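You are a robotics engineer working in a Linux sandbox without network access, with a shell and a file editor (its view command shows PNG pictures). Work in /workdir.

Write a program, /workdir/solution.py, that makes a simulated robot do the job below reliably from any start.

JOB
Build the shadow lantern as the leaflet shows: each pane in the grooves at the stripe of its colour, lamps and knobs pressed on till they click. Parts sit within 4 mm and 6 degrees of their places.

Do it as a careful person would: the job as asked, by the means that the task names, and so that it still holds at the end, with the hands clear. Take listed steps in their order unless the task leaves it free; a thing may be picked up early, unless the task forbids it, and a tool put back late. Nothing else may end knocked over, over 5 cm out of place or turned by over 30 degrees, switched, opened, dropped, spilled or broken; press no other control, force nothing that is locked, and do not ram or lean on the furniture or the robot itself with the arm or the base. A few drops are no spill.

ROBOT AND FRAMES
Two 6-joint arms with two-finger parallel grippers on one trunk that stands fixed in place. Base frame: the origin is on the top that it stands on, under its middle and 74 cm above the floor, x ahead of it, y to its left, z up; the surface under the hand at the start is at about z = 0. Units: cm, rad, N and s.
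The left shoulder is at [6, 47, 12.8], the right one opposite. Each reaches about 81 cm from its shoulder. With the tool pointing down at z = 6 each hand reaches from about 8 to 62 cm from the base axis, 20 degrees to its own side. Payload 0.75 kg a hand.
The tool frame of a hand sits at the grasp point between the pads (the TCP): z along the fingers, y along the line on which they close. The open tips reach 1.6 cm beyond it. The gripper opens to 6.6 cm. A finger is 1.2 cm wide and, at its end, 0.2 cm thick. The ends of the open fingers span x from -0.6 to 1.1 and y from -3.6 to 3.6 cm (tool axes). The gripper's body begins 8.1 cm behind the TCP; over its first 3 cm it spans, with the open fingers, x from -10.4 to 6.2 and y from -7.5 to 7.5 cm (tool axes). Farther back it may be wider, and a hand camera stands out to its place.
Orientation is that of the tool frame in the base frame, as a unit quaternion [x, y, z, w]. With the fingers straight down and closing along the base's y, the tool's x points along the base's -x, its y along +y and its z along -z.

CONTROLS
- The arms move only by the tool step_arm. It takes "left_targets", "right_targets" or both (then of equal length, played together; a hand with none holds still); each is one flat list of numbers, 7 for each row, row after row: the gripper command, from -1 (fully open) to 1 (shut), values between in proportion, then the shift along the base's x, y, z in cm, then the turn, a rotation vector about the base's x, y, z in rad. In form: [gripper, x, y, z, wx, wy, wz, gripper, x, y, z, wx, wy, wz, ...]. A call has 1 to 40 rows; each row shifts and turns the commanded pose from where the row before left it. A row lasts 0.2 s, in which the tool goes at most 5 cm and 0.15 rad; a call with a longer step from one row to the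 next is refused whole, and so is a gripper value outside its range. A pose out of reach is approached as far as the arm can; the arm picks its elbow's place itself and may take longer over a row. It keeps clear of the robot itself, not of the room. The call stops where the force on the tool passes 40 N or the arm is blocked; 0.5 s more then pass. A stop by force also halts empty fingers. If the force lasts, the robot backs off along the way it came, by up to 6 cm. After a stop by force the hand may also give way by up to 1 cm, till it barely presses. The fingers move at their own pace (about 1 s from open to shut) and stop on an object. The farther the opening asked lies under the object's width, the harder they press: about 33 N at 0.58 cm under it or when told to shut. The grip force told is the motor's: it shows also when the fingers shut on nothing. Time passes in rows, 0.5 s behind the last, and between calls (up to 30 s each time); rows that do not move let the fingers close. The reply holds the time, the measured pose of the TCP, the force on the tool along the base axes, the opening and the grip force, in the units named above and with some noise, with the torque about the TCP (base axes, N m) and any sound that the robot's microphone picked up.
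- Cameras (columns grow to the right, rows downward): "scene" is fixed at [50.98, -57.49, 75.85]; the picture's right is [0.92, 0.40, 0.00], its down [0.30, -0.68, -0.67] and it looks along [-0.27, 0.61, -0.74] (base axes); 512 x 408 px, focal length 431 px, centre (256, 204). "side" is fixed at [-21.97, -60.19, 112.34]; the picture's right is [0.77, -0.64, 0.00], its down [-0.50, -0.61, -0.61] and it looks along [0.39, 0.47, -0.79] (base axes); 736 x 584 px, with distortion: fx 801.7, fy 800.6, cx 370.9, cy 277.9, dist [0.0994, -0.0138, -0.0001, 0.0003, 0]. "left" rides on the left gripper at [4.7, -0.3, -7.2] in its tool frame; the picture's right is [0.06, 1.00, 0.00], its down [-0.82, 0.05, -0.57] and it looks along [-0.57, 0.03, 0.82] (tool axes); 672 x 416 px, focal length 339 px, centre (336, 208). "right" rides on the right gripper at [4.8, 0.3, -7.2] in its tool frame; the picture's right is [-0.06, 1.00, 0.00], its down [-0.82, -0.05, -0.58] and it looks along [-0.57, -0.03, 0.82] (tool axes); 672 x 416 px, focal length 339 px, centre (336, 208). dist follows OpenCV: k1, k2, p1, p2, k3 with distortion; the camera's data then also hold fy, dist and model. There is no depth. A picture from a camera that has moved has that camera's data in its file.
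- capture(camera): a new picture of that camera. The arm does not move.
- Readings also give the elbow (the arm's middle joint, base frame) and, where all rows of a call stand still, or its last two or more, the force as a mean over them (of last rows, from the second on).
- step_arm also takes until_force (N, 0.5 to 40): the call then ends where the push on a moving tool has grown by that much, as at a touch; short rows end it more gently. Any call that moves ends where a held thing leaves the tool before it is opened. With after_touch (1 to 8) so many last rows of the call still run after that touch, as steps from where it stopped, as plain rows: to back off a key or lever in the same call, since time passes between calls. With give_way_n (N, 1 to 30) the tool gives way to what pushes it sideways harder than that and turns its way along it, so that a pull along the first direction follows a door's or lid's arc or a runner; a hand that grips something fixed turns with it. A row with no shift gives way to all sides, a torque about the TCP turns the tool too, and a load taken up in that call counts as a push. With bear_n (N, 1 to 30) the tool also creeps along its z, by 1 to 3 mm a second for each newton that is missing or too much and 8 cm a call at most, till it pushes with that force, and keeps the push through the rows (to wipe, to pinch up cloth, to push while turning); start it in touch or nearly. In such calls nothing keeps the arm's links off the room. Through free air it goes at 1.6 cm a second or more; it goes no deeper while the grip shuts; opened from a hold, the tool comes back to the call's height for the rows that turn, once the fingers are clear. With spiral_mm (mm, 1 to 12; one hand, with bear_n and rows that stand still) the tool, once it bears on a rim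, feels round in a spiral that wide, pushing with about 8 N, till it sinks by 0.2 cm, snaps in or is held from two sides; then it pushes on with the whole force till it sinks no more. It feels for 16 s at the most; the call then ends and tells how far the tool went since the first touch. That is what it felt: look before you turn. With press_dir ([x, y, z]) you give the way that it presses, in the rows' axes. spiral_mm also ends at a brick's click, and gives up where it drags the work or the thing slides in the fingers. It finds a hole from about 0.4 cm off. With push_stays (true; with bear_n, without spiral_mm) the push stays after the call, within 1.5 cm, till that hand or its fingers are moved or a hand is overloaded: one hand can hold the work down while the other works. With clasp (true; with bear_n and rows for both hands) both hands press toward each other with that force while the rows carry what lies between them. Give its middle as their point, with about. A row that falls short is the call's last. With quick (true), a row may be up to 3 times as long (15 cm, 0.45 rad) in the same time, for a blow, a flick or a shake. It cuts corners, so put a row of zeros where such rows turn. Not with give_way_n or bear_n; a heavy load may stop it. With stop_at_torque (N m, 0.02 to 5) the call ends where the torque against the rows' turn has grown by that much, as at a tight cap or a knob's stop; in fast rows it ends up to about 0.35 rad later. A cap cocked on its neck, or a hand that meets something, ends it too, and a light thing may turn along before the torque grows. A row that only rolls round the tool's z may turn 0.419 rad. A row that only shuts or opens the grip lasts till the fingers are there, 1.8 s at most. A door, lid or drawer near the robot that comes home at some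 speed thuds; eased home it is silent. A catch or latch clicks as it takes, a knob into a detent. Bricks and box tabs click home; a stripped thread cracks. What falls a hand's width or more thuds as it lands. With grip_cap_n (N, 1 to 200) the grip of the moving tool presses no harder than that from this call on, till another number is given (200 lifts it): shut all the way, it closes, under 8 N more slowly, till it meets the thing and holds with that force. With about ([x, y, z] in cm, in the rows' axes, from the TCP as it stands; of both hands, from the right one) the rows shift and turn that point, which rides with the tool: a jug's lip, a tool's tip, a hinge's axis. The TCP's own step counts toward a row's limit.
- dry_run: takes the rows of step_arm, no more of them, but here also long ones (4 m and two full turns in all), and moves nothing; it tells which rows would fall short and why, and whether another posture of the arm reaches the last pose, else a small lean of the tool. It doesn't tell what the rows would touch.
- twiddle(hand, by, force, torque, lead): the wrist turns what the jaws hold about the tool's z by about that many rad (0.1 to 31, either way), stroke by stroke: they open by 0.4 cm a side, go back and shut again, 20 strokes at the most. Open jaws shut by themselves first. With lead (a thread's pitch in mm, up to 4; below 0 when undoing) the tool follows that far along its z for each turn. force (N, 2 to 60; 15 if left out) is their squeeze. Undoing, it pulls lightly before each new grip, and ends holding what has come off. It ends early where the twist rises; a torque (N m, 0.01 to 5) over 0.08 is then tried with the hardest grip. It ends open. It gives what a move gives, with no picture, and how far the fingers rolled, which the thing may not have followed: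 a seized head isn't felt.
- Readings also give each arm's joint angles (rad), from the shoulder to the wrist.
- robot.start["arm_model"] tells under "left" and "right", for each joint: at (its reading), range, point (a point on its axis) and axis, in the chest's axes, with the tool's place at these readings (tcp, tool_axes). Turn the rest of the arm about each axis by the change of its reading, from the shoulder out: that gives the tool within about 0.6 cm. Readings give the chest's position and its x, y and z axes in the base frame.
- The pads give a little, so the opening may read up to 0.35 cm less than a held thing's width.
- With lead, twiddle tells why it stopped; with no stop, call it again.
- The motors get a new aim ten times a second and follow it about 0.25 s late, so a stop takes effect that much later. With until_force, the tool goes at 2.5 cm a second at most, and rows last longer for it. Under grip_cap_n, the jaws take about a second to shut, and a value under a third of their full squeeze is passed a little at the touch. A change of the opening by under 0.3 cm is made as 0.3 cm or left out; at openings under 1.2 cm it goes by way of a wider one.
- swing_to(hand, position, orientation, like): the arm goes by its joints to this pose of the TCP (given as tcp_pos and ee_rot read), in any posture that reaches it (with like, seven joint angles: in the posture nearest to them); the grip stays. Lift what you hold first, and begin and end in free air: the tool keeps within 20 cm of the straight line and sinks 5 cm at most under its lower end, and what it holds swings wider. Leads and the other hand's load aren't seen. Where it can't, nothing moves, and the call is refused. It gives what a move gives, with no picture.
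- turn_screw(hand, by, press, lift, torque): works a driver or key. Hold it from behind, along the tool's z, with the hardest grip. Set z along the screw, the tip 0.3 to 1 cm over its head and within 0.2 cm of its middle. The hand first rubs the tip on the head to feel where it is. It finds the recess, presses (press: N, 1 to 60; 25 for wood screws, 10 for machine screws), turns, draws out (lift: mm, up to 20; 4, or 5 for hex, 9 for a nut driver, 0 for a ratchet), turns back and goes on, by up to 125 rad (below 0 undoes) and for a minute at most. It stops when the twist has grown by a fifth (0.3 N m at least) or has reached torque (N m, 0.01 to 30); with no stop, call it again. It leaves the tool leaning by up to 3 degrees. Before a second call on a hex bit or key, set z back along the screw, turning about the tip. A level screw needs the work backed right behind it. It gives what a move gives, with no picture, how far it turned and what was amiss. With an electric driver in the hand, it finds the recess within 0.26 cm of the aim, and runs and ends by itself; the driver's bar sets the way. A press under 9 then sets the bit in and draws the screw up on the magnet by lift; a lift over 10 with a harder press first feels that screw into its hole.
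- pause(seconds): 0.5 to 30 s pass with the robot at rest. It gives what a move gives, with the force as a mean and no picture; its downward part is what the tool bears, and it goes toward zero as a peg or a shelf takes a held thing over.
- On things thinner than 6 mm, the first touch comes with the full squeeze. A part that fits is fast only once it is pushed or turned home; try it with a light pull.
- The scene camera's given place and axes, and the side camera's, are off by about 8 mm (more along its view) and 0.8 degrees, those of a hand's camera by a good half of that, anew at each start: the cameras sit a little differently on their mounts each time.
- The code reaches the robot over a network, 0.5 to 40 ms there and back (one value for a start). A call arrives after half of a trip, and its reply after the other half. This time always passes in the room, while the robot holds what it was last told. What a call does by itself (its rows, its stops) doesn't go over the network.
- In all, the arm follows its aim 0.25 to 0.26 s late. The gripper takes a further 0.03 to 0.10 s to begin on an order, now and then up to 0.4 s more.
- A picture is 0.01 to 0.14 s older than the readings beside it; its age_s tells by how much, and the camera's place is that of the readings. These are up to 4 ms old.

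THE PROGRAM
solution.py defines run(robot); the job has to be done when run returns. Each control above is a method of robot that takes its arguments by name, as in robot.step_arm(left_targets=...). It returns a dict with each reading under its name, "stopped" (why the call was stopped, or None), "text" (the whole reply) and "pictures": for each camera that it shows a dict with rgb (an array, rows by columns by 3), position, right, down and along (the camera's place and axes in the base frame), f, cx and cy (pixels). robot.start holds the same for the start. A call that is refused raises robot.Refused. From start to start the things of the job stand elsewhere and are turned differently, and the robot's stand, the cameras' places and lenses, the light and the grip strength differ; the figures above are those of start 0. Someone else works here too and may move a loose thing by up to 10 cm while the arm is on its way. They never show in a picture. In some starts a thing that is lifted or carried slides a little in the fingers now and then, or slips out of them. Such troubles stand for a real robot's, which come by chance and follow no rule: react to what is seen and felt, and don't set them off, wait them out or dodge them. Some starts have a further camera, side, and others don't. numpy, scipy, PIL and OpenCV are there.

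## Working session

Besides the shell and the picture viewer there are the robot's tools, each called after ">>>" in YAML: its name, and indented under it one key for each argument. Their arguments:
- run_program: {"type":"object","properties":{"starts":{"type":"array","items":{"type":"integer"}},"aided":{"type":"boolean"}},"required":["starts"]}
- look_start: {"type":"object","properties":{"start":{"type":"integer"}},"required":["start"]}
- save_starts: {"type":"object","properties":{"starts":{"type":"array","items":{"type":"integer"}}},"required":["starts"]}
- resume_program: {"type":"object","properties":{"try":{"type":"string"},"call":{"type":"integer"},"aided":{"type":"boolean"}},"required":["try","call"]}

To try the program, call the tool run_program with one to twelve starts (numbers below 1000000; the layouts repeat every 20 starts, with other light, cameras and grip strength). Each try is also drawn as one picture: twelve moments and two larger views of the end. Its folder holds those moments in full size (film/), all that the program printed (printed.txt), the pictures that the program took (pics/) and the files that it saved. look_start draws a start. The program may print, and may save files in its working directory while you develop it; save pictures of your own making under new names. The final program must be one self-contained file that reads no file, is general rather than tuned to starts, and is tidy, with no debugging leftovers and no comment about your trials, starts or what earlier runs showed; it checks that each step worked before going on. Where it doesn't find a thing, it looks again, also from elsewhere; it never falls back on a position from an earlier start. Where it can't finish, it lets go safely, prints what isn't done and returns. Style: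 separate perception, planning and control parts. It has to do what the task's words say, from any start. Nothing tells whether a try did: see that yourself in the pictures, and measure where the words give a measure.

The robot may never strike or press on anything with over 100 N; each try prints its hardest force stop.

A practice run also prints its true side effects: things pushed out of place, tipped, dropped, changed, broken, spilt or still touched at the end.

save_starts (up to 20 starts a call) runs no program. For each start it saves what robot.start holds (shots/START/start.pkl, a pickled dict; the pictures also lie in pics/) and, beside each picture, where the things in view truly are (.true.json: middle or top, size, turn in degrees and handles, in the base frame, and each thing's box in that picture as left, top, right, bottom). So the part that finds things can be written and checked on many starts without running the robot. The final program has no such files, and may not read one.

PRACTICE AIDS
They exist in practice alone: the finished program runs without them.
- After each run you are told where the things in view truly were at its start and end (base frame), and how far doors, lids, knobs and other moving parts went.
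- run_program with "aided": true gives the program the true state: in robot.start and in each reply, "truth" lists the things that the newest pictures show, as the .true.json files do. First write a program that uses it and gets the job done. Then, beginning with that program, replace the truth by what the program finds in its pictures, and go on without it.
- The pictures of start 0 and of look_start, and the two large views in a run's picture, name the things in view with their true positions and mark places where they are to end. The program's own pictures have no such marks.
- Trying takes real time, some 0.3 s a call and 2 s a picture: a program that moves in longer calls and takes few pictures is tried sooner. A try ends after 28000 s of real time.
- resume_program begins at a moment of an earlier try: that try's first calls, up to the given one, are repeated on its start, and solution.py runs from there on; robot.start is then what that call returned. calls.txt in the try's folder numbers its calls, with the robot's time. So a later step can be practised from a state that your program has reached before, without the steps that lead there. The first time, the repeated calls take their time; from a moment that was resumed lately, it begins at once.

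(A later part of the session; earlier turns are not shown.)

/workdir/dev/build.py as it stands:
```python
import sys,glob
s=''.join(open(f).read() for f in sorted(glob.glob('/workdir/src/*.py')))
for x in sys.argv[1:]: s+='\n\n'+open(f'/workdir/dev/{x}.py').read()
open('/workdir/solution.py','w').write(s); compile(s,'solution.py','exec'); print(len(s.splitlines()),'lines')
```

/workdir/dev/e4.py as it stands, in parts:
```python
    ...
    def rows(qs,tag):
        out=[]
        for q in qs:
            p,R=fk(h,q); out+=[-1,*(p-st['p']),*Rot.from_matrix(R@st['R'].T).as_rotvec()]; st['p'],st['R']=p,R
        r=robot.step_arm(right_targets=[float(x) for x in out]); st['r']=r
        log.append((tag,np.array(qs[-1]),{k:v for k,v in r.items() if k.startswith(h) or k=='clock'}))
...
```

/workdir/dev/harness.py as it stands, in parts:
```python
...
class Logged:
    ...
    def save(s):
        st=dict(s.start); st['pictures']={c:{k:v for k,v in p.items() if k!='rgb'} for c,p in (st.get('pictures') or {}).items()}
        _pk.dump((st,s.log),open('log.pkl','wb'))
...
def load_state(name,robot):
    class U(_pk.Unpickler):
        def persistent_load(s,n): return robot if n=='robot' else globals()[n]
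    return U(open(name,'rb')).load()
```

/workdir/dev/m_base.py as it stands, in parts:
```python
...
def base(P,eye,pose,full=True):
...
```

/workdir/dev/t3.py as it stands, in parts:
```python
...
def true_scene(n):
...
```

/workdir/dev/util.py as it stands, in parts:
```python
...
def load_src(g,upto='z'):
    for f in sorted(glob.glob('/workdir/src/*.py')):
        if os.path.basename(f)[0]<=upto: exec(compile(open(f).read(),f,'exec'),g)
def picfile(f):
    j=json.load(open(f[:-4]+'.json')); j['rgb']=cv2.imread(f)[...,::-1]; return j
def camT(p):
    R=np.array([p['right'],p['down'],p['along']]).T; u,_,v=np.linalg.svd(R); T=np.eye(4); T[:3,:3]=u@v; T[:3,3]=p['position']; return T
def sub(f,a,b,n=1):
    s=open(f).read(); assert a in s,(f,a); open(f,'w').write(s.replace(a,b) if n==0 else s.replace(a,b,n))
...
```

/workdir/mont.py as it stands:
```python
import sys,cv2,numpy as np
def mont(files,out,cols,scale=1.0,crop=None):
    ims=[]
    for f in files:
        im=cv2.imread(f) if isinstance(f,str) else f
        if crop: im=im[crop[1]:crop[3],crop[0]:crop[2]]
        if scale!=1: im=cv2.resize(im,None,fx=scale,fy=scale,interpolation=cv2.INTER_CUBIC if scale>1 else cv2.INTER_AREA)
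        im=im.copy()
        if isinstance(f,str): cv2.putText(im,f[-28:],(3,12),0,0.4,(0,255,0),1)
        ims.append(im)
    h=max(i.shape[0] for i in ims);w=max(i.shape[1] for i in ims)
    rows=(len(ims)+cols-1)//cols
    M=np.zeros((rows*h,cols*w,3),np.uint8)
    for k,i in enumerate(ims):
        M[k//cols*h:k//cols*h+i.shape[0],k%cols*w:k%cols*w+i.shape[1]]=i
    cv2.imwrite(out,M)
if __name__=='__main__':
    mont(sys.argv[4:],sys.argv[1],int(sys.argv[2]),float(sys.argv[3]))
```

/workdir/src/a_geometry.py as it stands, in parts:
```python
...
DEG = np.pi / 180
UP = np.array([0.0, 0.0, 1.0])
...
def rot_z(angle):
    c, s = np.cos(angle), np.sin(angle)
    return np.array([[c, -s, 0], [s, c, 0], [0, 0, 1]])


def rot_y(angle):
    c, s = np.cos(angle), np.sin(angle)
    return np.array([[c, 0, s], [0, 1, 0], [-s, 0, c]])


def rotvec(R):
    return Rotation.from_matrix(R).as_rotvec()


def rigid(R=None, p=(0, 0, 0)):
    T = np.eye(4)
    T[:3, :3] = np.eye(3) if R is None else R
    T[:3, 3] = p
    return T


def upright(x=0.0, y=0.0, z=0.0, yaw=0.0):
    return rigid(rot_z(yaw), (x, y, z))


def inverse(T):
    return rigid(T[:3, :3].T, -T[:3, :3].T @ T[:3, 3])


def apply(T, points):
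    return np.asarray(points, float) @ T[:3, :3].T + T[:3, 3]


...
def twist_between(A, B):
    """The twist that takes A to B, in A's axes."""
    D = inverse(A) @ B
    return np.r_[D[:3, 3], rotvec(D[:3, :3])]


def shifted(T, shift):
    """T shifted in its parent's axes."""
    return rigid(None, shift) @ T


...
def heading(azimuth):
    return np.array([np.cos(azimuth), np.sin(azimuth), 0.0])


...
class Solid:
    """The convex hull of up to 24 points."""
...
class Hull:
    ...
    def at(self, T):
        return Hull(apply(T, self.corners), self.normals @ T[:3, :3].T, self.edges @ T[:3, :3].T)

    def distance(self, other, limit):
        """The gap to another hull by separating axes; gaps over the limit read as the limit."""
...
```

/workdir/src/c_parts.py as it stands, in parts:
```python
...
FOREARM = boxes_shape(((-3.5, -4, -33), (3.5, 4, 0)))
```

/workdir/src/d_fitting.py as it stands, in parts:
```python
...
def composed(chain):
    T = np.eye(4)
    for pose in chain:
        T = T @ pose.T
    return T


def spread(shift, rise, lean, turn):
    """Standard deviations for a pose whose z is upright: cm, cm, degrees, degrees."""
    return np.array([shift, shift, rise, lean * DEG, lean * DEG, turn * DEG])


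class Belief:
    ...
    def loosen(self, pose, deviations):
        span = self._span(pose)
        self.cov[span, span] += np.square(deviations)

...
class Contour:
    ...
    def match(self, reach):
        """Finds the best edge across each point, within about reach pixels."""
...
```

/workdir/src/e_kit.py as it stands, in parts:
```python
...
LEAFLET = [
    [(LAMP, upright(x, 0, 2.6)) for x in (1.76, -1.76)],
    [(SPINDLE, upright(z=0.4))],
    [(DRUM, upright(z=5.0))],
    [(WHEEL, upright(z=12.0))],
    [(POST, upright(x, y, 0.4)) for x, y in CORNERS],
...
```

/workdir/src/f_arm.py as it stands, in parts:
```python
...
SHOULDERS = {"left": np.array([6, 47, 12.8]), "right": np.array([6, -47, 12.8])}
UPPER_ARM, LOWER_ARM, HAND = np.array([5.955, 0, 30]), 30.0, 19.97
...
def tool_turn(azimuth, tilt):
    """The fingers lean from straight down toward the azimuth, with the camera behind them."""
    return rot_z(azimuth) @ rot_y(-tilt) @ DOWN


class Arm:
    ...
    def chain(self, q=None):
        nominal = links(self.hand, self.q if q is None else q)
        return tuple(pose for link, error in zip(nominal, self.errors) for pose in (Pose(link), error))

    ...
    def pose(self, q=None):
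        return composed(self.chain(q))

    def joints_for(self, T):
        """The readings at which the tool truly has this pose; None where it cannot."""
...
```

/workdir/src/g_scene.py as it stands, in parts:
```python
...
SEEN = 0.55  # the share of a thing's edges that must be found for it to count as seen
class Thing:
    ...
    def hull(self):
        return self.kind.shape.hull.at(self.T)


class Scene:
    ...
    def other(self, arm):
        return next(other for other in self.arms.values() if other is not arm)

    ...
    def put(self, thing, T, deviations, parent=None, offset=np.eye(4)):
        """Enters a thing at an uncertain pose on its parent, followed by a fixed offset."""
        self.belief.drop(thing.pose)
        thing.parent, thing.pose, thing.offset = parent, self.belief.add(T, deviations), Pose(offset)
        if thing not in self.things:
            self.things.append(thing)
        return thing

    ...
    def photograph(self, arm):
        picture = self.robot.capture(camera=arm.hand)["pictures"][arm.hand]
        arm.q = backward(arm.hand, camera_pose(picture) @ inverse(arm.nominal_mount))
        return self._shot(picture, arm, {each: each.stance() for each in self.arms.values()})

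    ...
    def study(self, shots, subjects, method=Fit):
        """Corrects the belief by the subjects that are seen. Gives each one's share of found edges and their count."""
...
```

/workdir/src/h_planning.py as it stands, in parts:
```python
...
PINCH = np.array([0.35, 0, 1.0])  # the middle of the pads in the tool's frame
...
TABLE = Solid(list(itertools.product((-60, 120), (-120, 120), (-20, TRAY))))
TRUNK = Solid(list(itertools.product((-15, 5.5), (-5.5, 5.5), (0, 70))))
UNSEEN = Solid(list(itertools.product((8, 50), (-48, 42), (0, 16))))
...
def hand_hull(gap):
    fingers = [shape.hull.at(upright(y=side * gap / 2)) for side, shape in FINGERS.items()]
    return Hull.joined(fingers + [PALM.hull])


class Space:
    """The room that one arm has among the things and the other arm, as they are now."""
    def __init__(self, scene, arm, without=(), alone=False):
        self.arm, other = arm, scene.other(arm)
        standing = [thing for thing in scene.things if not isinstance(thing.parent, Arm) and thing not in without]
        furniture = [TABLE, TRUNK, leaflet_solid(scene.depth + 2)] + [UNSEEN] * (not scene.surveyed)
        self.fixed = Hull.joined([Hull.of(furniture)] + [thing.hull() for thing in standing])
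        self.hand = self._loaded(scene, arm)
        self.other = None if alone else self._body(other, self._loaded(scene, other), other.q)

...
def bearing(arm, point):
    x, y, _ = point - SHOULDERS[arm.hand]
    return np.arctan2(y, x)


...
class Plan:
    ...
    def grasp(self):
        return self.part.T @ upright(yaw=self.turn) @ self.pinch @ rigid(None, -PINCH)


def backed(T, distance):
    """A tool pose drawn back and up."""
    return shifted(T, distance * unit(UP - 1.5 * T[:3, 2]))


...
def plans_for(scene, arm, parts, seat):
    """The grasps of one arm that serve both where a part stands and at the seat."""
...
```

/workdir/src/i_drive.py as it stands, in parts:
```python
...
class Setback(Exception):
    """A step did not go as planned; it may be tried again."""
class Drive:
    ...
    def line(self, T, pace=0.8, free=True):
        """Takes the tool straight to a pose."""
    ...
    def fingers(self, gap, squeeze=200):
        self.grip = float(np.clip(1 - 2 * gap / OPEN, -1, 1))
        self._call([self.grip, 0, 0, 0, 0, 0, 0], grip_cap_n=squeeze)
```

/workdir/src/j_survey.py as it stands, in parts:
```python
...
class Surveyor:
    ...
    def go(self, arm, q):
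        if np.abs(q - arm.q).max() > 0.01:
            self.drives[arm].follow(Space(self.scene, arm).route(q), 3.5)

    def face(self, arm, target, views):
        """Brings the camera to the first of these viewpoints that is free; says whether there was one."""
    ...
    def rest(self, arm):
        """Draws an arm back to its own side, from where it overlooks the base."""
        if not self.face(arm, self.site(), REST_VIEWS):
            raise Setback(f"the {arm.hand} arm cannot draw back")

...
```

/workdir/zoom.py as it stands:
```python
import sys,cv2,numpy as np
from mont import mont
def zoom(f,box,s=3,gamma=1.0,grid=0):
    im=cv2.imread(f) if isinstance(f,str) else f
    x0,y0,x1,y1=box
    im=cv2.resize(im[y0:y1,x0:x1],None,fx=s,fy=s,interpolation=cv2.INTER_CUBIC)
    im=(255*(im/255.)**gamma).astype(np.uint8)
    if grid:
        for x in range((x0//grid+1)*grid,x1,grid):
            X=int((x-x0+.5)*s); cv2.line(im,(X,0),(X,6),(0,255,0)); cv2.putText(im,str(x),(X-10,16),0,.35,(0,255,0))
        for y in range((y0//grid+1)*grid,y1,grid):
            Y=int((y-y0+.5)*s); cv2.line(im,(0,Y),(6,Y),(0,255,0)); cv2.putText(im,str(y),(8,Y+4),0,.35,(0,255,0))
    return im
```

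```bash
cd /workdir; cat > dev/t4.py <<'E'
from t3 import *
for n in (11,16):
    sc=true_scene(n); a=sc.arms['left']
    for step in LEAFLET[:5]:
        for kind,seat in step: sc.put([t for t in sc.things if t.kind is kind and t.parent is None][0],seat,spread(.05,.05,.2,.3),sc.base)
    kind,seat=max(LEAFLET[5],key=lambda s:np.linalg.norm((sc.base.T@s[1])[:3,3]-SHOULDERS['right']))
    part=min([t for t in sc.things if t.kind is kind],key=lambda t:t.T[0,3])
    sp=Space(sc,a,[part],alone=True); print(n,(sc.base.T@seat)[:3,3],part.T[:3,3]); hh=hand_hull(1.3)
    for P in (sc.base.T@seat,part.T):
     for turn in (0,np.pi):
      for y in (0,-1.5,-3):
        o=[]
        for tilt in (20,30,40,50,60):
            T=P@upright(yaw=turn)@rigid(tool_turn(np.pi/2,tilt*DEG),(0,y,9.7))@rigid(None,-PINCH)
            w=lambda h:np.linalg.norm(T[:3,3]+h*UP-HAND*T[:3,2]-SHOULDERS['left'])
            o.append('%d: %.1f %.1f c%.1f %.1f'%(tilt,w(0),w(3.4),hh.at(T).distance(sp.fixed,2),hh.at(backed(T,5)).distance(sp.fixed,2)))
        print('  az',round(np.degrees(np.arctan2(T[1,2],T[0,2]))),y,' | '.join(o))
E
python3 dev/t4.py
```

```text
11 [22.783  4.262  2.22 ] [ 29.5 -18.5   0.7]
  az 172 0 20: 53.1 54.4 c0.4 2.0 | 30: 54.6 55.7 c0.5 2.0 | 40: 55.8 56.9 c0.5 2.0 | 50: 56.9 57.8 c0.2 1.3 | 60: 57.8 58.5 c0.2 0.6
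  az 172 -1.5 20: 54.0 55.3 c0.8 2.0 | 30: 55.5 56.6 c0.4 1.6 | 40: 56.8 57.8 c0.1 1.0 | 50: 57.9 58.8 c0.1 0.6 | 60: 58.9 59.5 c0.1 0.4
  az 172 -3 20: 54.8 56.1 c-0.1 0.8 | 30: 56.4 57.5 c-0.1 0.6 | 40: 57.8 58.8 c-0.1 0.4 | 50: 59.0 59.8 c-0.1 0.3 | 60: 59.9 60.6 c-0.1 0.5
  az -8 0 20: 47.0 48.4 c0.4 2.0 | 30: 45.4 46.8 c0.5 0.6 | 40: 43.9 45.2 c-0.9 -2.8 | 50: 42.5 43.7 c-2.8 -2.8 | 60: 41.4 42.4 c-2.8 -2.8
  az -8 -1.5 20: 46.5 48.0 c0.8 2.0 | 30: 45.0 46.4 c0.4 -0.9 | 40: 43.6 44.9 c-2.4 -2.8 | 50: 42.3 43.5 c-2.8 -2.8 | 60: 41.3 42.3 c-2.8 -2.8
  az -8 -3 20: 46.0 47.5 c-0.1 0.8 | 30: 44.6 46.1 c-0.8 -2.4 | 40: 43.3 44.6 c-2.8 -2.8 | 50: 42.2 43.3 c-2.8 -2.8 | 60: 41.2 42.2 c-2.8 -2.8
  az 88 0 20: 78.0 78.8 c2.0 2.0 | 30: 80.7 81.5 c2.0 2.0 | 40: 83.2 83.8 c1.5 2.0 | 50: 85.3 85.8 c0.9 2.0 | 60: 87.0 87.4 c0.6 2.0
  az 88 -1.5 20: 79.3 80.2 c2.0 2.0 | 30: 82.1 82.8 c2.0 2.0 | 40: 84.6 85.2 c2.0 2.0 | 50: 86.7 87.2 c2.0 2.0 | 60: 88.4 88.8 c1.9 2.0
  az 88 -3 20: 80.7 81.5 c2.0 2.0 | 30: 83.5 84.2 c2.0 2.0 | 40: 86.0 86.6 c2.0 2.0 | 50: 88.1 88.6 c2.0 2.0 | 60: 89.8 90.2 c2.0 2.0
  az -92 0 20: 65.6 66.6 c2.0 2.0 | 30: 62.3 63.3 c2.0 2.0 | 40: 59.2 60.1 c1.3 2.0 | 50: 56.3 57.1 c0.9 1.6 | 60: 54.0 54.6 c-1.0 1.0
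  az -92 -1.5 20: 64.3 65.3 c2.0 2.0 | 30: 61.0 62.0 c1.3 2.0 | 40: 57.9 58.8 c1.1 2.0 | 50: 55.0 55.8 c0.3 1.9 | 60: 52.7 53.3 c-1.7 1.0
  az -92 -3 20: 63.0 64.0 c2.0 2.0 | 30: 59.7 60.7 c1.1 2.0 | 40: 56.6 57.5 c1.0 2.0 | 50: 53.8 54.6 c-0.7 1.8 | 60: 51.4 52.0 c-1.5 0.3
16 [23.817  4.27   2.22 ] [ 19.7 -18.6   0.7]
  az 162 0 20: 54.4 55.7 c0.4 2.0 | 30: 56.3 57.4 c0.5 2.0 | 40: 57.9 58.9 c0.5 2.0 | 50: 59.3 60.1 c0.2 1.4 | 60: 60.4 61.1 c0.2 -0.4
  az 162 -1.5 20: 55.5 56.7 c0.8 2.0 | 30: 57.3 58.5 c0.4 1.7 | 40: 59.0 60.0 c0.1 1.2 | 50: 60.5 61.3 c0.1 0.9 | 60: 61.6 62.3 c-0.8 -1.7
  az 162 -3 20: 56.5 57.7 c-0.1 1.0 | 30: 58.5 59.6 c-0.1 0.8 | 40: 60.2 61.1 c-0.1 0.6 | 50: 61.6 62.4 c-0.1 0.6 | 60: 62.8 63.5 c-2.1 -3.0
  az -18 0 20: 46.2 47.7 c0.4 2.0 | 30: 44.0 45.5 c0.5 1.6 | 40: 41.9 43.3 c0.5 0.5 | 50: 40.1 41.3 c0.2 0.5 | 60: 38.5 39.5 c0.2 0.5
  az -18 -1.5 20: 45.5 47.0 c0.8 2.0 | 30: 43.4 44.8 c0.4 0.5 | 40: 41.4 42.7 c0.1 0.5 | 50: 39.5 40.8 c0.1 0.5 | 60: 38.0 39.1 c0.1 -0.4
  az -18 -3 20: 44.8 46.3 c-0.1 0.8 | 30: 42.7 44.2 c-0.1 0.5 | 40: 40.8 42.2 c-0.1 0.5 | 50: 39.1 40.3 c-0.1 -0.4 | 60: 37.6 38.7 c-0.1 -0.5
  az 91 0 20: 75.8 76.6 c2.0 2.0 | 30: 78.7 79.4 c2.0 2.0 | 40: 81.2 81.9 c1.5 2.0 | 50: 83.4 83.9 c1.0 2.0 | 60: 85.2 85.6 c0.7 2.0
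  az 91 -1.5 20: 77.2 78.1 c2.0 2.0 | 30: 80.1 80.9 c2.0 2.0 | 40: 82.7 83.3 c2.0 2.0 | 50: 84.9 85.4 c2.0 2.0 | 60: 86.6 87.0 c2.0 2.0
  az 91 -3 20: 78.7 79.5 c2.0 2.0 | 30: 81.6 82.3 c2.0 2.0 | 40: 84.1 84.8 c2.0 2.0 | 50: 86.3 86.9 c2.0 2.0 | 60: 88.1 88.5 c2.0 2.0
  az -89 0 20: 62.8 63.8 c2.0 2.0 | 30: 59.2 60.2 c2.0 2.0 | 40: 55.8 56.8 c1.5 2.0 | 50: 52.8 53.6 c1.0 1.7 | 60: 50.2 50.8 c0.2 1.3
  az -89 -1.5 20: 61.4 62.4 c2.0 2.0 | 30: 57.8 58.9 c2.0 2.0 | 40: 54.4 55.4 c1.9 2.0 | 50: 51.4 52.2 c0.7 1.3 | 60: 48.7 49.4 c-0.3 0.8
  az -89 -3 20: 60.0 61.0 c2.0 2.0 | 30: 56.4 57.5 c2.0 2.0 | 40: 53.0 54.0 c1.2 2.0 | 50: 49.9 50.8 c0.3 1.3 | 60: 47.3 48.0 c-1.0 0.1
```

```bash
cd /workdir; cat > dev/t5.py <<'E'
from util import *; load_src(globals())
ims=[]
for c in('scene','side'):
    p=picfile(f'shots/0/pics/000_{c}.png'); T=camT(p); im=np.ascontiguousarray(p['rgb'][...,::-1]); im=(255*(im/255.)**.6).astype(np.uint8)
    s=2 if c=='scene' else 1.4; im=cv2.resize(im,None,fx=s,fy=s,interpolation=cv2.INTER_CUBIC)
    def pr(P):
        x=apply(inverse(T),P); n=x[:,:2]/x[:,2:]
        if 'dist' in p: r2=(n**2).sum(1,keepdims=True); n=n*(1+p['dist'][0]*r2+p['dist'][1]*r2**2)
        return ((n*p['f']+[p['cx'],p['cy']])*s).astype(np.int32)
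    for z in(0,10,20,30,40,50):
        cv2.polylines(im,[pr(np.array([5.5*heading(a)+z*UP for a in np.linspace(0,6.28,30)]))],True,(0,255,0),1)
    ims.append(im)
mont(ims,'v/a.png',2)
E
python3 dev/t5.py
```

```text
(no output)
```

View /workdir/v/a.png

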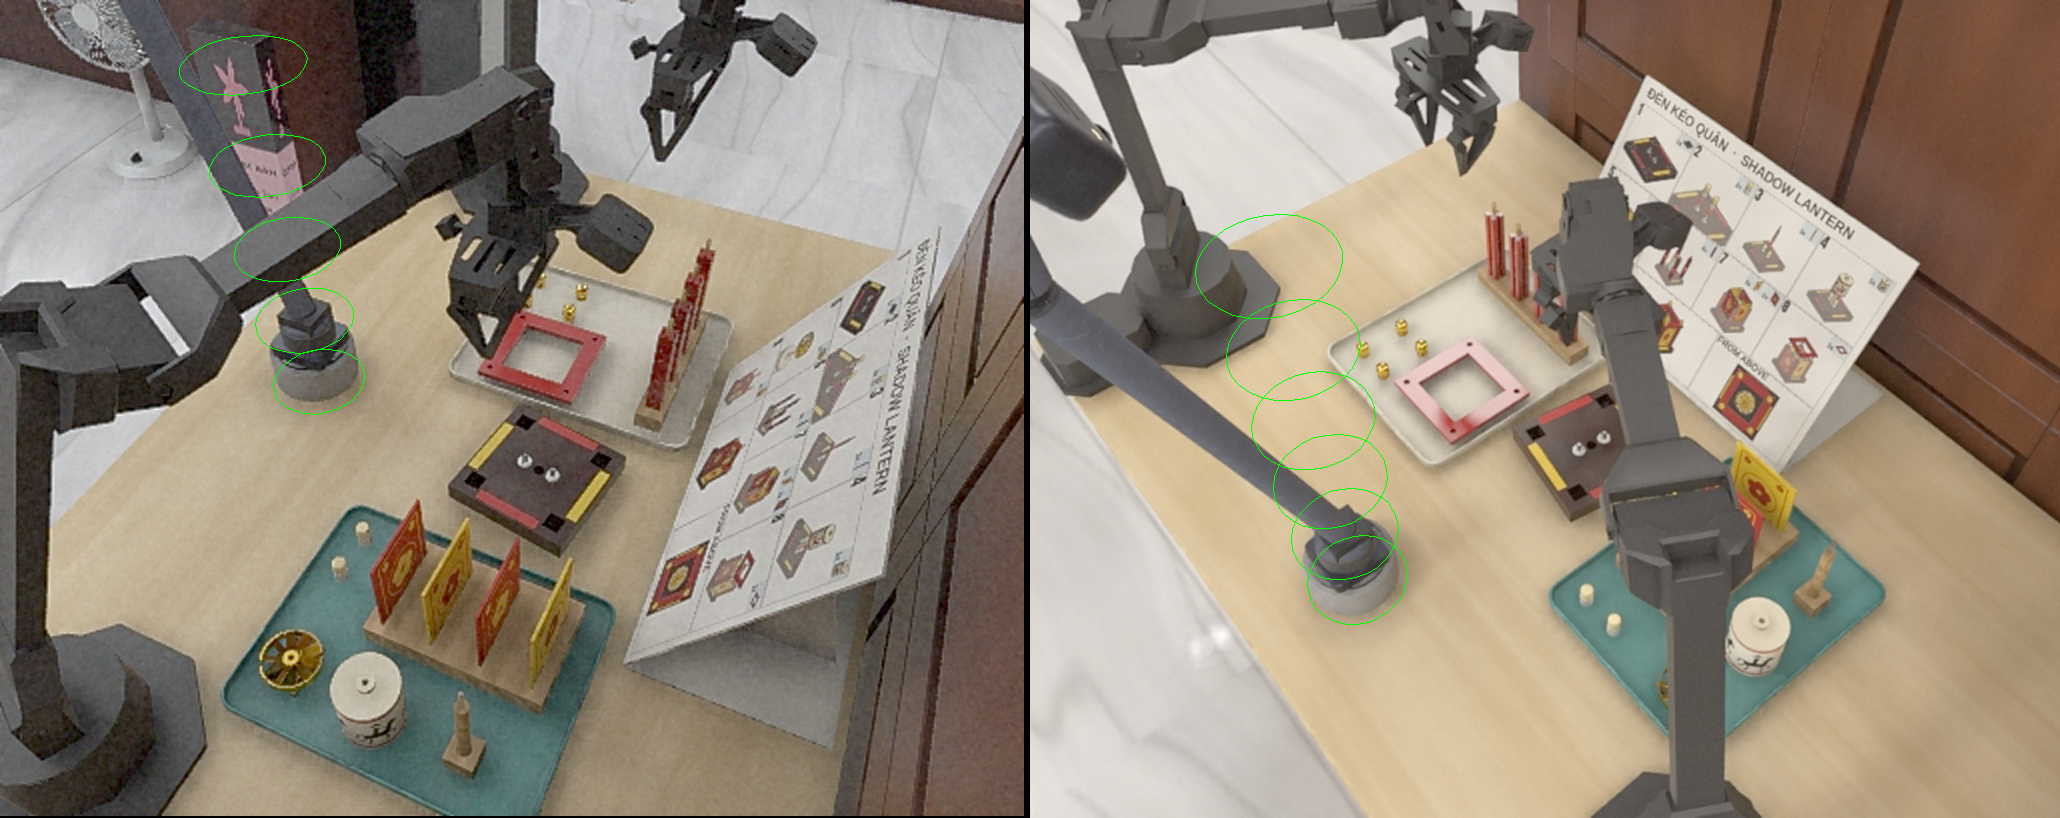

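```bash
cd /workdir; cat > dev/t5.py <<'E'
from util import *; load_src(globals())
for c,s,pts in(('scene',2,[(305,305),(250,225),(200,130),(135,10),(170,10),(100,10)]),('side',1.4,[(310,530),(200,450),(10,315),(25,295),(0,340)])):
    p=picfile(f'shots/0/pics/000_{c}.png'); T=camT(p)
    for u in pts:
        n=(np.array(u)/s-[p['cx'],p['cy']])/p['f']
        if 'dist' in p: n=n/(1+p['dist'][0]*n@n)
        d=T[:3,:3]@np.r_[n,1]; print(c,u,T[:3,3]-d*T[1,3]/d[1])
E
python3 dev/t5.py; python3 - <<'E'
import pickle
r=pickle.load(open('/workdir/shots/0/start.pkl','rb')); print(r['text'][-1500:]); print(r.keys())
E
```

```text
scene (305, 305) [ 0.497  0.    12.325]
scene (250, 225) [-4.327  0.    21.681]
scene (200, 130) [-7.38   0.    31.921]
scene (135, 10) [-10.859  -0.     42.816]
scene (170, 10) [-6.76   0.    43.519]
scene (100, 10) [-15.141   0.     42.081]
side (310, 530) [-0.467  0.    11.04 ]
side (200, 450) [-7.873  0.    32.4  ]
side (10, 315) [-15.962   0.     55.54 ]
side (25, 295) [-14.577   0.     56.536]
side (0, 340) [-17.24    0.     53.944]
clock: 0.0
left_tcp_pos: [33.46, 25.07, 27.22]
left_ee_rot: [0.002, 1.0, 0.004, -0.003]
left_ft_force: [0.2, 0.4, -0.3]
left_ft_torque: [0.0, 0.0, 0.0]
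left_finger_gap: 6.6
left_finger_force: 0.0
left_joint angles: [0.675, -0.009, 0.0, 1.435, -0.002, 1.728, 0.67]
left_elbow: [10.4, 43.41, 42.9]
right_tcp_pos: [28.01, -6.96, 24.74]
right_ee_rot: [-0.002, 1.0, -0.007, -0.004]
right_ft_force: [0.9, 0.3, -0.5]
right_ft_torque: [0.04, -0.01, 0.01]
right_finger_gap: 6.6
right_finger_force: 0.0
right_joint angles: [1.068, 0.38, 0.0, 0.979, 0.0, 1.798, 1.063]
right_elbow: [14.07, -32.39, 38.4]
chest position: [-0.01, -0.0, 12.78]
chest axes: [[1.0, 0.0004, 0.0], [-0.0004, 1.0, 0.0], [0.0, 0.0, 1.0]]
dict_keys(['stopped', 'text', 'clock', 'left_tcp_pos', 'left_ee_rot', 'left_ft_force', 'left_ft_torque', 'left_finger_gap', 'left_finger_force', 'left_joint angles', 'left_elbow', 'right_tcp_pos', 'right_ee_rot', 'right_ft_force', 'right_ft_torque', 'right_finger_gap', 'right_finger_force', 'right_joint angles', 'right_elbow', 'chest position', 'chest axes', 'pictures', 'arm_model'])
```

```bash
cd /workdir; python3 - <<'E'
import sys; sys.path.insert(0,'dev')
from util import sub
sub('src/h_planning.py','TRUNK = Solid(list(itertools.product((-15, 5.5), (-5.5, 5.5), (0, 70))))','''TRUNK = Solid(list(itertools.product((-5.5, 5.5), (-5.5, 5.5), (0, 12))))
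MAST = Solid([(x + lean, y, z) for x, y in itertools.product((-3.5, 3.5), repeat=2) for lean, z in ((0, 12), (-19, 70))])''')
sub('src/h_planning.py','[TABLE, TRUNK, leaf','[TABLE, TRUNK, MAST, leaf')
E
(python3 dev/t3.py 11 17 > /tmp/a.txt 2>&1 & python3 dev/t3.py 16 14 > /tmp/b.txt 2>&1; wait); cat /tmp/a.txt /tmp/b.txt
cat > src/k_builder.py <<'E'


# ======================================================================================
# Control 3: taking a part and seating it
# ======================================================================================

GRIP_DOUBT = np.array([0.15, 0.04, 0.15, 0.008, 0.05, 0.008])


class Builder(Surveyor):

    def reach(self, arm, T):
        q = arm.joints_for(T)
        if q is None:
            raise Setback(f"a pose is beyond the {arm.hand} arm's reach")
        return q

    def take(self, plan):
        scene, arm, part, kind = self.scene, plan.arm, plan.part, plan.part.kind
        drive = self.drives[arm]
        drive.fingers(kind.opening)
        self.go(arm, self.reach(arm, backed(plan.grasp(), 6)))
        scene.belief.loosen(part.pose, spread(0.12, 0.03, 0.3, 0.5))
        share, points = scene.study([scene.photograph(arm)], [part], search)[part]
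        print("  before grasp", round(share, 2), points, part.middle)
        if share < SEEN:
            raise Setback(f"the {kind.name} is not where it was")
        drive.line(backed(plan.grasp(), 2.5))
        drive.line(plan.grasp())
        print("  grasp error", twist_between(plan.grasp(), arm.pose()))
        drive.fingers(0, kind.squeeze)
        print("  gap", arm.gap, "error", twist_between(plan.grasp(), arm.pose()))
        if abs(arm.gap - kind.width + 0.1) > 0.45:
            raise Setback(f"the fingers missed the {kind.name}")
        slip = inverse(arm.pose()) @ plan.grasp() @ rigid(None, PINCH)
        slip = rigid(rot_y(rotvec(slip[:3, :3])[1]), slip[:3, 3] * (1, 0, 1))
        scene.put(part, slip, GRIP_DOUBT, arm, inverse(plan.pinch))
        drive.line(shifted(arm.pose(), kind.lift * UP), free=False)
E
cat > dev/x_show.py <<'E'
def run(robot):
    robot=Logged(robot); t=_time.time(); so=_sys.stdout; _sys.stdout=open('out.txt','w',buffering=1)
    try:
        job=load_state('/workdir/runs/009_start0/s0.pkl',robot); job.__class__=Builder; sc=job.scene
        for step in LEAFLET:
            kind,seat=step[-1]
            for a in sc.arms.values(): job.rest(a)
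            parts=[t for t in sc.things if t.kind is kind]
            plan=min(plans_for(sc,sc.arms[kind.hand],parts,seat),key=lambda p:p.cost); arm=plan.arm; d=job.drives[arm]; o=sc.other(arm); part=plan.part
            print(kind.name,robot.n); home=(part.parent,part.on_parent); 
            job.take(plan); back=arm.q; G=arm.pose()
            side=np.sign(SHOULDERS[arm.hand][1])
            # foot toward the other hand
            b=bearing(arm,np.array([22,0,0])); P=rigid(rot_z(b)@rot_y(-85*DEG),(21,0,27))
            q=arm.joints_for(P@inverse(part.on_parent))
            if q is None: q=arm.joints_for(P@upright(yaw=-np.pi/2)@inverse(part.on_parent))
            job.go(arm,q)
            for v in [(30,62,15),(-45,62,15),(0,35,15)]:
                if job.face(o,part.T[:3,3],[v,(v[0],v[1],19),(v[0],v[1]-10,23)]): sc.photograph(o); print('  shown',robot.n,[ (t['name'],t['centre'],t['tilt']) for t in robot.truth if np.linalg.norm(np.array(t['centre'])-part.middle)<2],part.middle)
            job.rest(o); job.go(arm,back); d.line(G); d.line(shifted(G,-(kind.lift-.1)*UP),free=False); d.fingers(kind.release); sc.put(part,home[1],spread(.3,.05,1,2),home[0])
            d.line(backed(arm.pose(),6)); print('  ',d.sounds,d.sag)
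    except Exception: print(_tb.format_exc())
    _sys.stdout=so
    print('time',_time.time()-t)
    robot.save()
E
python3 dev/build.py harness x_show
```

```text
11 [22.1 -0.6] -98 lam 0/0.4 lam 0/0.4 spi 0/0.0 dru 5/0.0 van 0/1.5 pos 15/0.3 pos 10/0.1 pos 0/0.1 pos 5/0.0 yel* 45/3.0 red 20/0.8 red 15/0.9 yel 15/1.0 top 0/2.4 kno 15/1.9 kno 5/1.4 kno 0/1.2 kno 0/1.2 15
17 [16.1  0.5] -83 lam 0/0.4 lam 0/0.4 spi 0/0.0 dru 0/0.0 van 0/1.5 pos 10/0.1 pos 5/0.1 pos 0/0.0 pos 0/0.0 yel 35/2.3 red 15/0.8 red 15/0.9 yel 15/1.0 top 0/2.4 kno 5/1.5 kno 5/1.4 kno 0/1.2 kno 0/1.2 15
16 [22.3 -0.4] -18 lam 0/0.4 lam 0/0.5 spi 0/0.0 dru 5/0.0 van 0/1.3 pos 20/0.4 pos 5/0.1 pos 0/0.1 pos 0/0.1 red* 40/2.3 yel 20/0.8 yel 15/0.9 red 15/1.0 top 0/2.4 kno 15/1.9 kno 0/1.4 kno 0/1.2 kno 0/1.2 15
14 [25.2 -1.2] -90 lam 0/0.5 lam 0/0.5 spi 0/0.0 dru 5/0.0 van 0/1.4 pos 20/0.4 pos 10/0.2 pos 0/0.1 pos 0/0.0 yel 35/2.3 red 15/0.9 red 15/0.9 yel 15/1.0 top 0/2.4 kno 20/2.1 kno 10/1.7 kno 0/1.2 kno 0/1.2 14
1548 lines
```

>>> resume_program:
  try: "009_start0"
  call: 30
  aided: true

```text
start 0: the program ran to its end; ended at 117 s after 8 calls; force stops 0; side effects: lan lamp1 is still touched; picture: runs/010_start0/film.png
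truly, at the start (base frame, cm): lantern base middle [31.1, -4.4, 1.9], turned 171.0 degrees; bamboo spindle middle [37.0, -34.5, 7.2], turned -90.0 degrees; picture drum middle [28.0, -34.5, 3.9], turned -90.0 degrees; vane wheel middle [19.0, -33.5, 1.7], turned -90.0 degrees; lantern post middle [39.5, 25.0, 8.2], turned -90.0 degrees; lantern post middle [39.5, 20.0, 8.2], turned -90.0 degrees; lantern post middle [39.5, 15.0, 8.2], turned -90.0 degrees; lantern post middle [39.5, 10.0, 8.2], turned -90.0 degrees; red lantern pane middle [24.9, -23.0, 6.1], turned -90.0 degrees; yellow lantern pane middle [29.9, -23.0, 6.1], turned -90.0 degrees; red lantern pane middle [34.9, -23.0, 6.1], turned -90.0 degrees; yellow lantern pane middle [39.9, -23.0, 6.1], turned -90.0 degrees; lantern top frame middle [24.5, 12.8, 1.6], turned -90.0 degrees; little lamp middle [18.0, -19.0, 1.8], turned -90.0 degrees; little lamp middle [18.0, -23.5, 1.8], turned -90.0 degrees; gold knob middle [18.5, 26.0, 1.7], turned -90.0 degrees
truly, at the end (base frame, cm): lantern base middle [31.1, -4.4, 1.9], turned 171.0 degrees; bamboo spindle middle [37.0, -34.5, 7.2], turned -90.0 degrees; picture drum middle [28.0, -34.6, 3.9], turned -90.0 degrees; vane wheel middle [19.0, -33.6, 1.7], turned -90.0 degrees; lantern post middle [39.5, 25.0, 8.2], turned -90.0 degrees; lantern post middle [39.5, 20.0, 8.2], turned -90.0 degrees; lantern post middle [39.5, 15.0, 8.2], turned -90.0 degrees; lantern post middle [39.5, 10.0, 8.2], turned -90.0 degrees; red lantern pane middle [24.8, -23.0, 6.1], turned -90.0 degrees; yellow lantern pane middle [29.8, -23.1, 6.1], turned -90.0 degrees; red lantern pane middle [34.8, -23.0, 6.1], turned -90.0 degrees; yellow lantern pane middle [39.8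, -23.0, 6.1], turned -90.0 degrees; lantern top frame middle [24.5, 12.8, 1.6], turned -90.0 degrees; little lamp middle [17.8, -19.2, 3.2], turned -89.0 degrees; little lamp middle [17.9, -23.6, 1.8], turned -90.0 degrees; gold knob middle [18.5, 26.0, 1.7], turned -90.0 degrees
time 17.672959089279175
```

```bash
cd /workdir; cat $(ls -d runs/* | tail -1)/out.txt | head -120
```

```text
lamp 1
  before grasp 0.94 47 [ 17.878 -18.926   1.779]
  grasp error [-0.316 -0.513 -0.956  0.017 -0.026  0.017]
  gap 1.24 error [-0.334 -0.155 -1.027  0.013 -0.025  0.02 ]
Traceback (most recent call last):
  File "solution.py", line 1540, in run
    job.go(arm,q)
    ~~~~~~^^^^^^^
  File "solution.py", line 1385, in go
    if np.abs(q - arm.q).max() > 0.01:
              ~~^~~~~~~
TypeError: unsupported operand type(s) for -: 'NoneType' and 'float'
```

```bash
cd /workdir; cat > dev/calls.py <<'E'
from util import *; load_src(globals())
# calls.py RUN first last : readings call by call
st,log=pickle.load(open(glob.glob(f'runs/{sys.argv[1]}')[0]+'/log.pkl','rb'))
for n,name,kw,rep in log[int(sys.argv[2])-1:int(sys.argv[3])]:
    if name=='capture': print(n,'capture',kw['camera']); continue
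    h='left' if 'left_targets' in kw else 'right'; rows=np.reshape(kw.get(h+'_targets',[0]*7),(-1,7))
    ex=[l for l in rep['text'].split('\n') if not re.match(r'(left|right|clock|chest)',l)]
    print(n,h[0],len(rows),'d',rows[:,1:4].sum(0).round(2),'p',rep[h+'_tcp_pos'],'F',rep[h+'_ft_force'],'T',rep[h+'_ft_torque'],'gap',rep[h+'_finger_gap'],rep[h+'_finger_force'],rep['stopped'] or '',ex or '')
E
python3 dev/calls.py 010_start0 1 20; ls runs/010_start0/film runs/010_start0/pics | head -60
```

```text
1 l 14 d [-2.57 -2.85  0.34] p [20.04, 18.68, 25.57] F [-0.2, -0.7, -0.5] T [-0.02, -0.05, 0.04] gap 6.6 0.1  
2 r 1 d [0. 0. 0.] p [18.66, -26.47, 24.96] F [-0.8, -0.2, -0.2] T [-0.04, -0.05, 0.0] gap 2.99 0.2  
3 r 11 d [ -1.09   7.71 -16.14] p [17.5, -18.8, 8.77] F [0.1, -0.2, -1.1] T [-0.02, 0.03, -0.03] gap 2.99 0.0  
4 capture right
5 r 8 d [ 0.37  0.04 -3.38] p [17.85, -19.0, 5.35] F [-0.3, -0.3, -0.4] T [0.06, -0.06, 0.01] gap 2.99 0.1  
6 r 6 d [ 0.03  0.18 -2.46] p [18.48, -18.52, 3.84] F [-0.4, -5.3, 15.3] T [-0.14, -1.1, -0.16] gap 2.99 0.0  
7 r 1 d [0. 0. 0.] p [18.13, -18.44, 3.91] F [-4.1, -5.0, 21.2] T [-0.29, -1.26, -0.35] gap 1.24 32.7  
8 r 5 d [-0.08  0.54  2.84] p [17.77, -18.56, 5.3] F [-0.4, -0.2, -2.7] T [0.06, -0.09, 0.01] gap 1.24 33.1  
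runs/010_start0/film:
00_0s.png
01_9s.png
02_23s.png
03_33s.png
04_39s.png
05_46s.png
06_81s.png
07_87s.png
08_95s.png
09_102s.png
10_117s.png
11_117s.png

runs/010_start0/pics:
042_left.json
042_left.png
047_right.json
047_right.png
```

View /workdir/runs/010_start0/film.png

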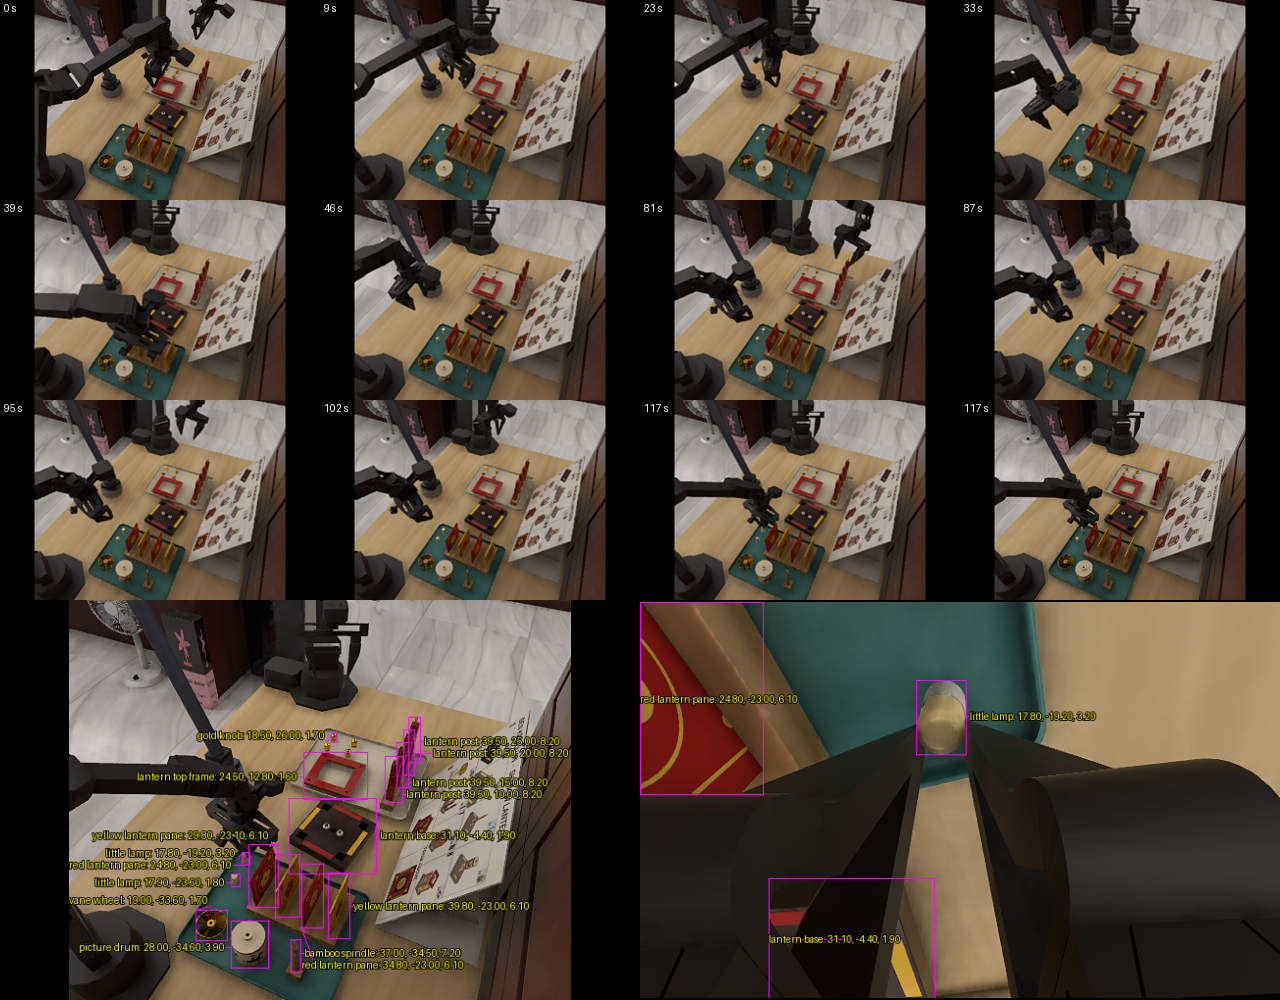

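```bash
cd /workdir; cat > dev/x_hand.py <<'E'
def run(robot):
    robot=Logged(robot); t=_time.time(); so=_sys.stdout; _sys.stdout=open('out.txt','w',buffering=1); rec=[]
    try:
        job=load_state('/workdir/runs/009_start0/s0.pkl',robot); job.__class__=Builder; sc=job.scene
        arm=sc.arms['right']; o=sc.arms['left']; d=job.drives[arm]
        for az,gap in((90,6.6),(0,6.6),(180,6.6),(180,1.5),(90,1.5),(-45,1.5)):
            job.rest(o); d.fingers(gap)
            job.go(arm,arm.joints_for(rigid(tool_turn(az*DEG,0),(22,-10,20))))
            c=apply(arm.pose(),(0,0,-8))
            b=np.degrees(bearing(o,c))
            if job.face(o,c,[(-90-b,68,32),(-90-b,62,32),(-90-b,55,32)]):
                s=sc.photograph(o); rec.append((s.rgb,s.T,s.focal,s.centre,arm.pose(),composed(arm.chain()[:8]),arm.gap)); print(az,gap,s.T[:3,3])
    except Exception: print(_tb.format_exc())
    _sys.stdout=so; _pk.dump(rec,open('hand.pkl','wb'))
    robot.save()
E
python3 dev/build.py harness x_hand
cat > dev/hand.py <<'E'
from util import *; load_src(globals())
rec=pickle.load(open(glob.glob('runs/011*/hand.pkl')[0],'rb')); ims=[]
for rgb,C,f,c,T,W,gap in rec:
    s=1.5; im=cv2.resize(rgb[...,::-1].astype(np.uint8),None,fx=s,fy=s,interpolation=cv2.INTER_CUBIC); im=(255*(im/255.)**.55).astype(np.uint8)
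    for H in (hand_hull(gap).at(T),FOREARM.hull.at(W)):
        for P in H.corners:
            x=apply(inverse(C),P)
            if (x[:,2]<1).any(): continue
            u=((x[:,:2]/x[:,2:]*f+c+.5)*s).astype(np.int32); cv2.polylines(im,[cv2.convexHull(u)],True,(0,255,0),1)
    ims.append(cv2.rotate(im[:,180:830],cv2.ROTATE_180))
mont(ims,'v/a.png',3)
E
```

```text
1538 lines
```

>>> resume_program:
  try: "009_start0"
  call: 30
  aided: true

```text
start 0: the program ran to its end; ended at 190 s after 30 calls; force stops 0; side effects: none; picture: runs/011_start0/film.png
truly, at the start (base frame, cm): lantern base middle [31.1, -4.4, 1.9], turned 171.0 degrees; bamboo spindle middle [37.0, -34.5, 7.2], turned -90.0 degrees; picture drum middle [28.0, -34.5, 3.9], turned -90.0 degrees; vane wheel middle [19.0, -33.5, 1.7], turned -90.0 degrees; lantern post middle [39.5, 25.0, 8.2], turned -90.0 degrees; lantern post middle [39.5, 20.0, 8.2], turned -90.0 degrees; lantern post middle [39.5, 15.0, 8.2], turned -90.0 degrees; lantern post middle [39.5, 10.0, 8.2], turned -90.0 degrees; red lantern pane middle [24.9, -23.0, 6.1], turned -90.0 degrees; yellow lantern pane middle [29.9, -23.0, 6.1], turned -90.0 degrees; red lantern pane middle [34.9, -23.0, 6.1], turned -90.0 degrees; yellow lantern pane middle [39.9, -23.0, 6.1], turned -90.0 degrees; lantern top frame middle [24.5, 12.8, 1.6], turned -90.0 degrees; little lamp middle [18.0, -19.0, 1.8], turned -90.0 degrees; little lamp middle [18.0, -23.5, 1.8], turned -90.0 degrees; gold knob middle [18.5, 26.0, 1.7], turned -90.0 degrees
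truly, at the end (base frame, cm): lantern base middle [31.1, -4.4, 1.9], turned 171.0 degrees; bamboo spindle middle [37.0, -34.5, 7.2], turned -90.0 degrees; picture drum middle [28.0, -34.5, 3.9], turned -90.0 degrees; vane wheel middle [19.0, -33.5, 1.7], turned -90.0 degrees; lantern post middle [39.5, 25.0, 8.2], turned -90.0 degrees; lantern post middle [39.5, 20.0, 8.2], turned -90.0 degrees; lantern post middle [39.5, 15.0, 8.2], turned -90.0 degrees; lantern post middle [39.5, 10.0, 8.2], turned -90.0 degrees; red lantern pane middle [24.9, -23.0, 6.1], turned -90.0 degrees; yellow lantern pane middle [29.9, -23.0, 6.1], turned -90.0 degrees; red lantern pane middle [34.9, -23.0, 6.1], turned -90.0 degrees; yellow lantern pane middle [39.9, -23.0, 6.1], turned -90.0 degrees; lantern top frame middle [24.5, 12.8, 1.6], turned -90.0 degrees; little lamp middle [18.0, -19.0, 1.8], turned -90.0 degrees; little lamp middle [18.0, -23.5, 1.8], turned -90.0 degrees; gold knob middle [18.5, 26.0, 1.7], turned -90.0 degrees
```

```bash
cd /workdir; cat $(ls -d runs/* | tail -1)/out.txt; python3 dev/hand.py
```

```text
90 6.6 [ 5.125 17.621 27.591]
0 6.6 [ 5.323 17.351 27.64 ]
180 6.6 [ 5.146 17.54  27.958]
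180 1.5 [ 5.302 17.87  28.124]
90 1.5 [ 5.057 17.317 27.054]
-45 1.5 [ 5.1   17.338 27.03 ]
```

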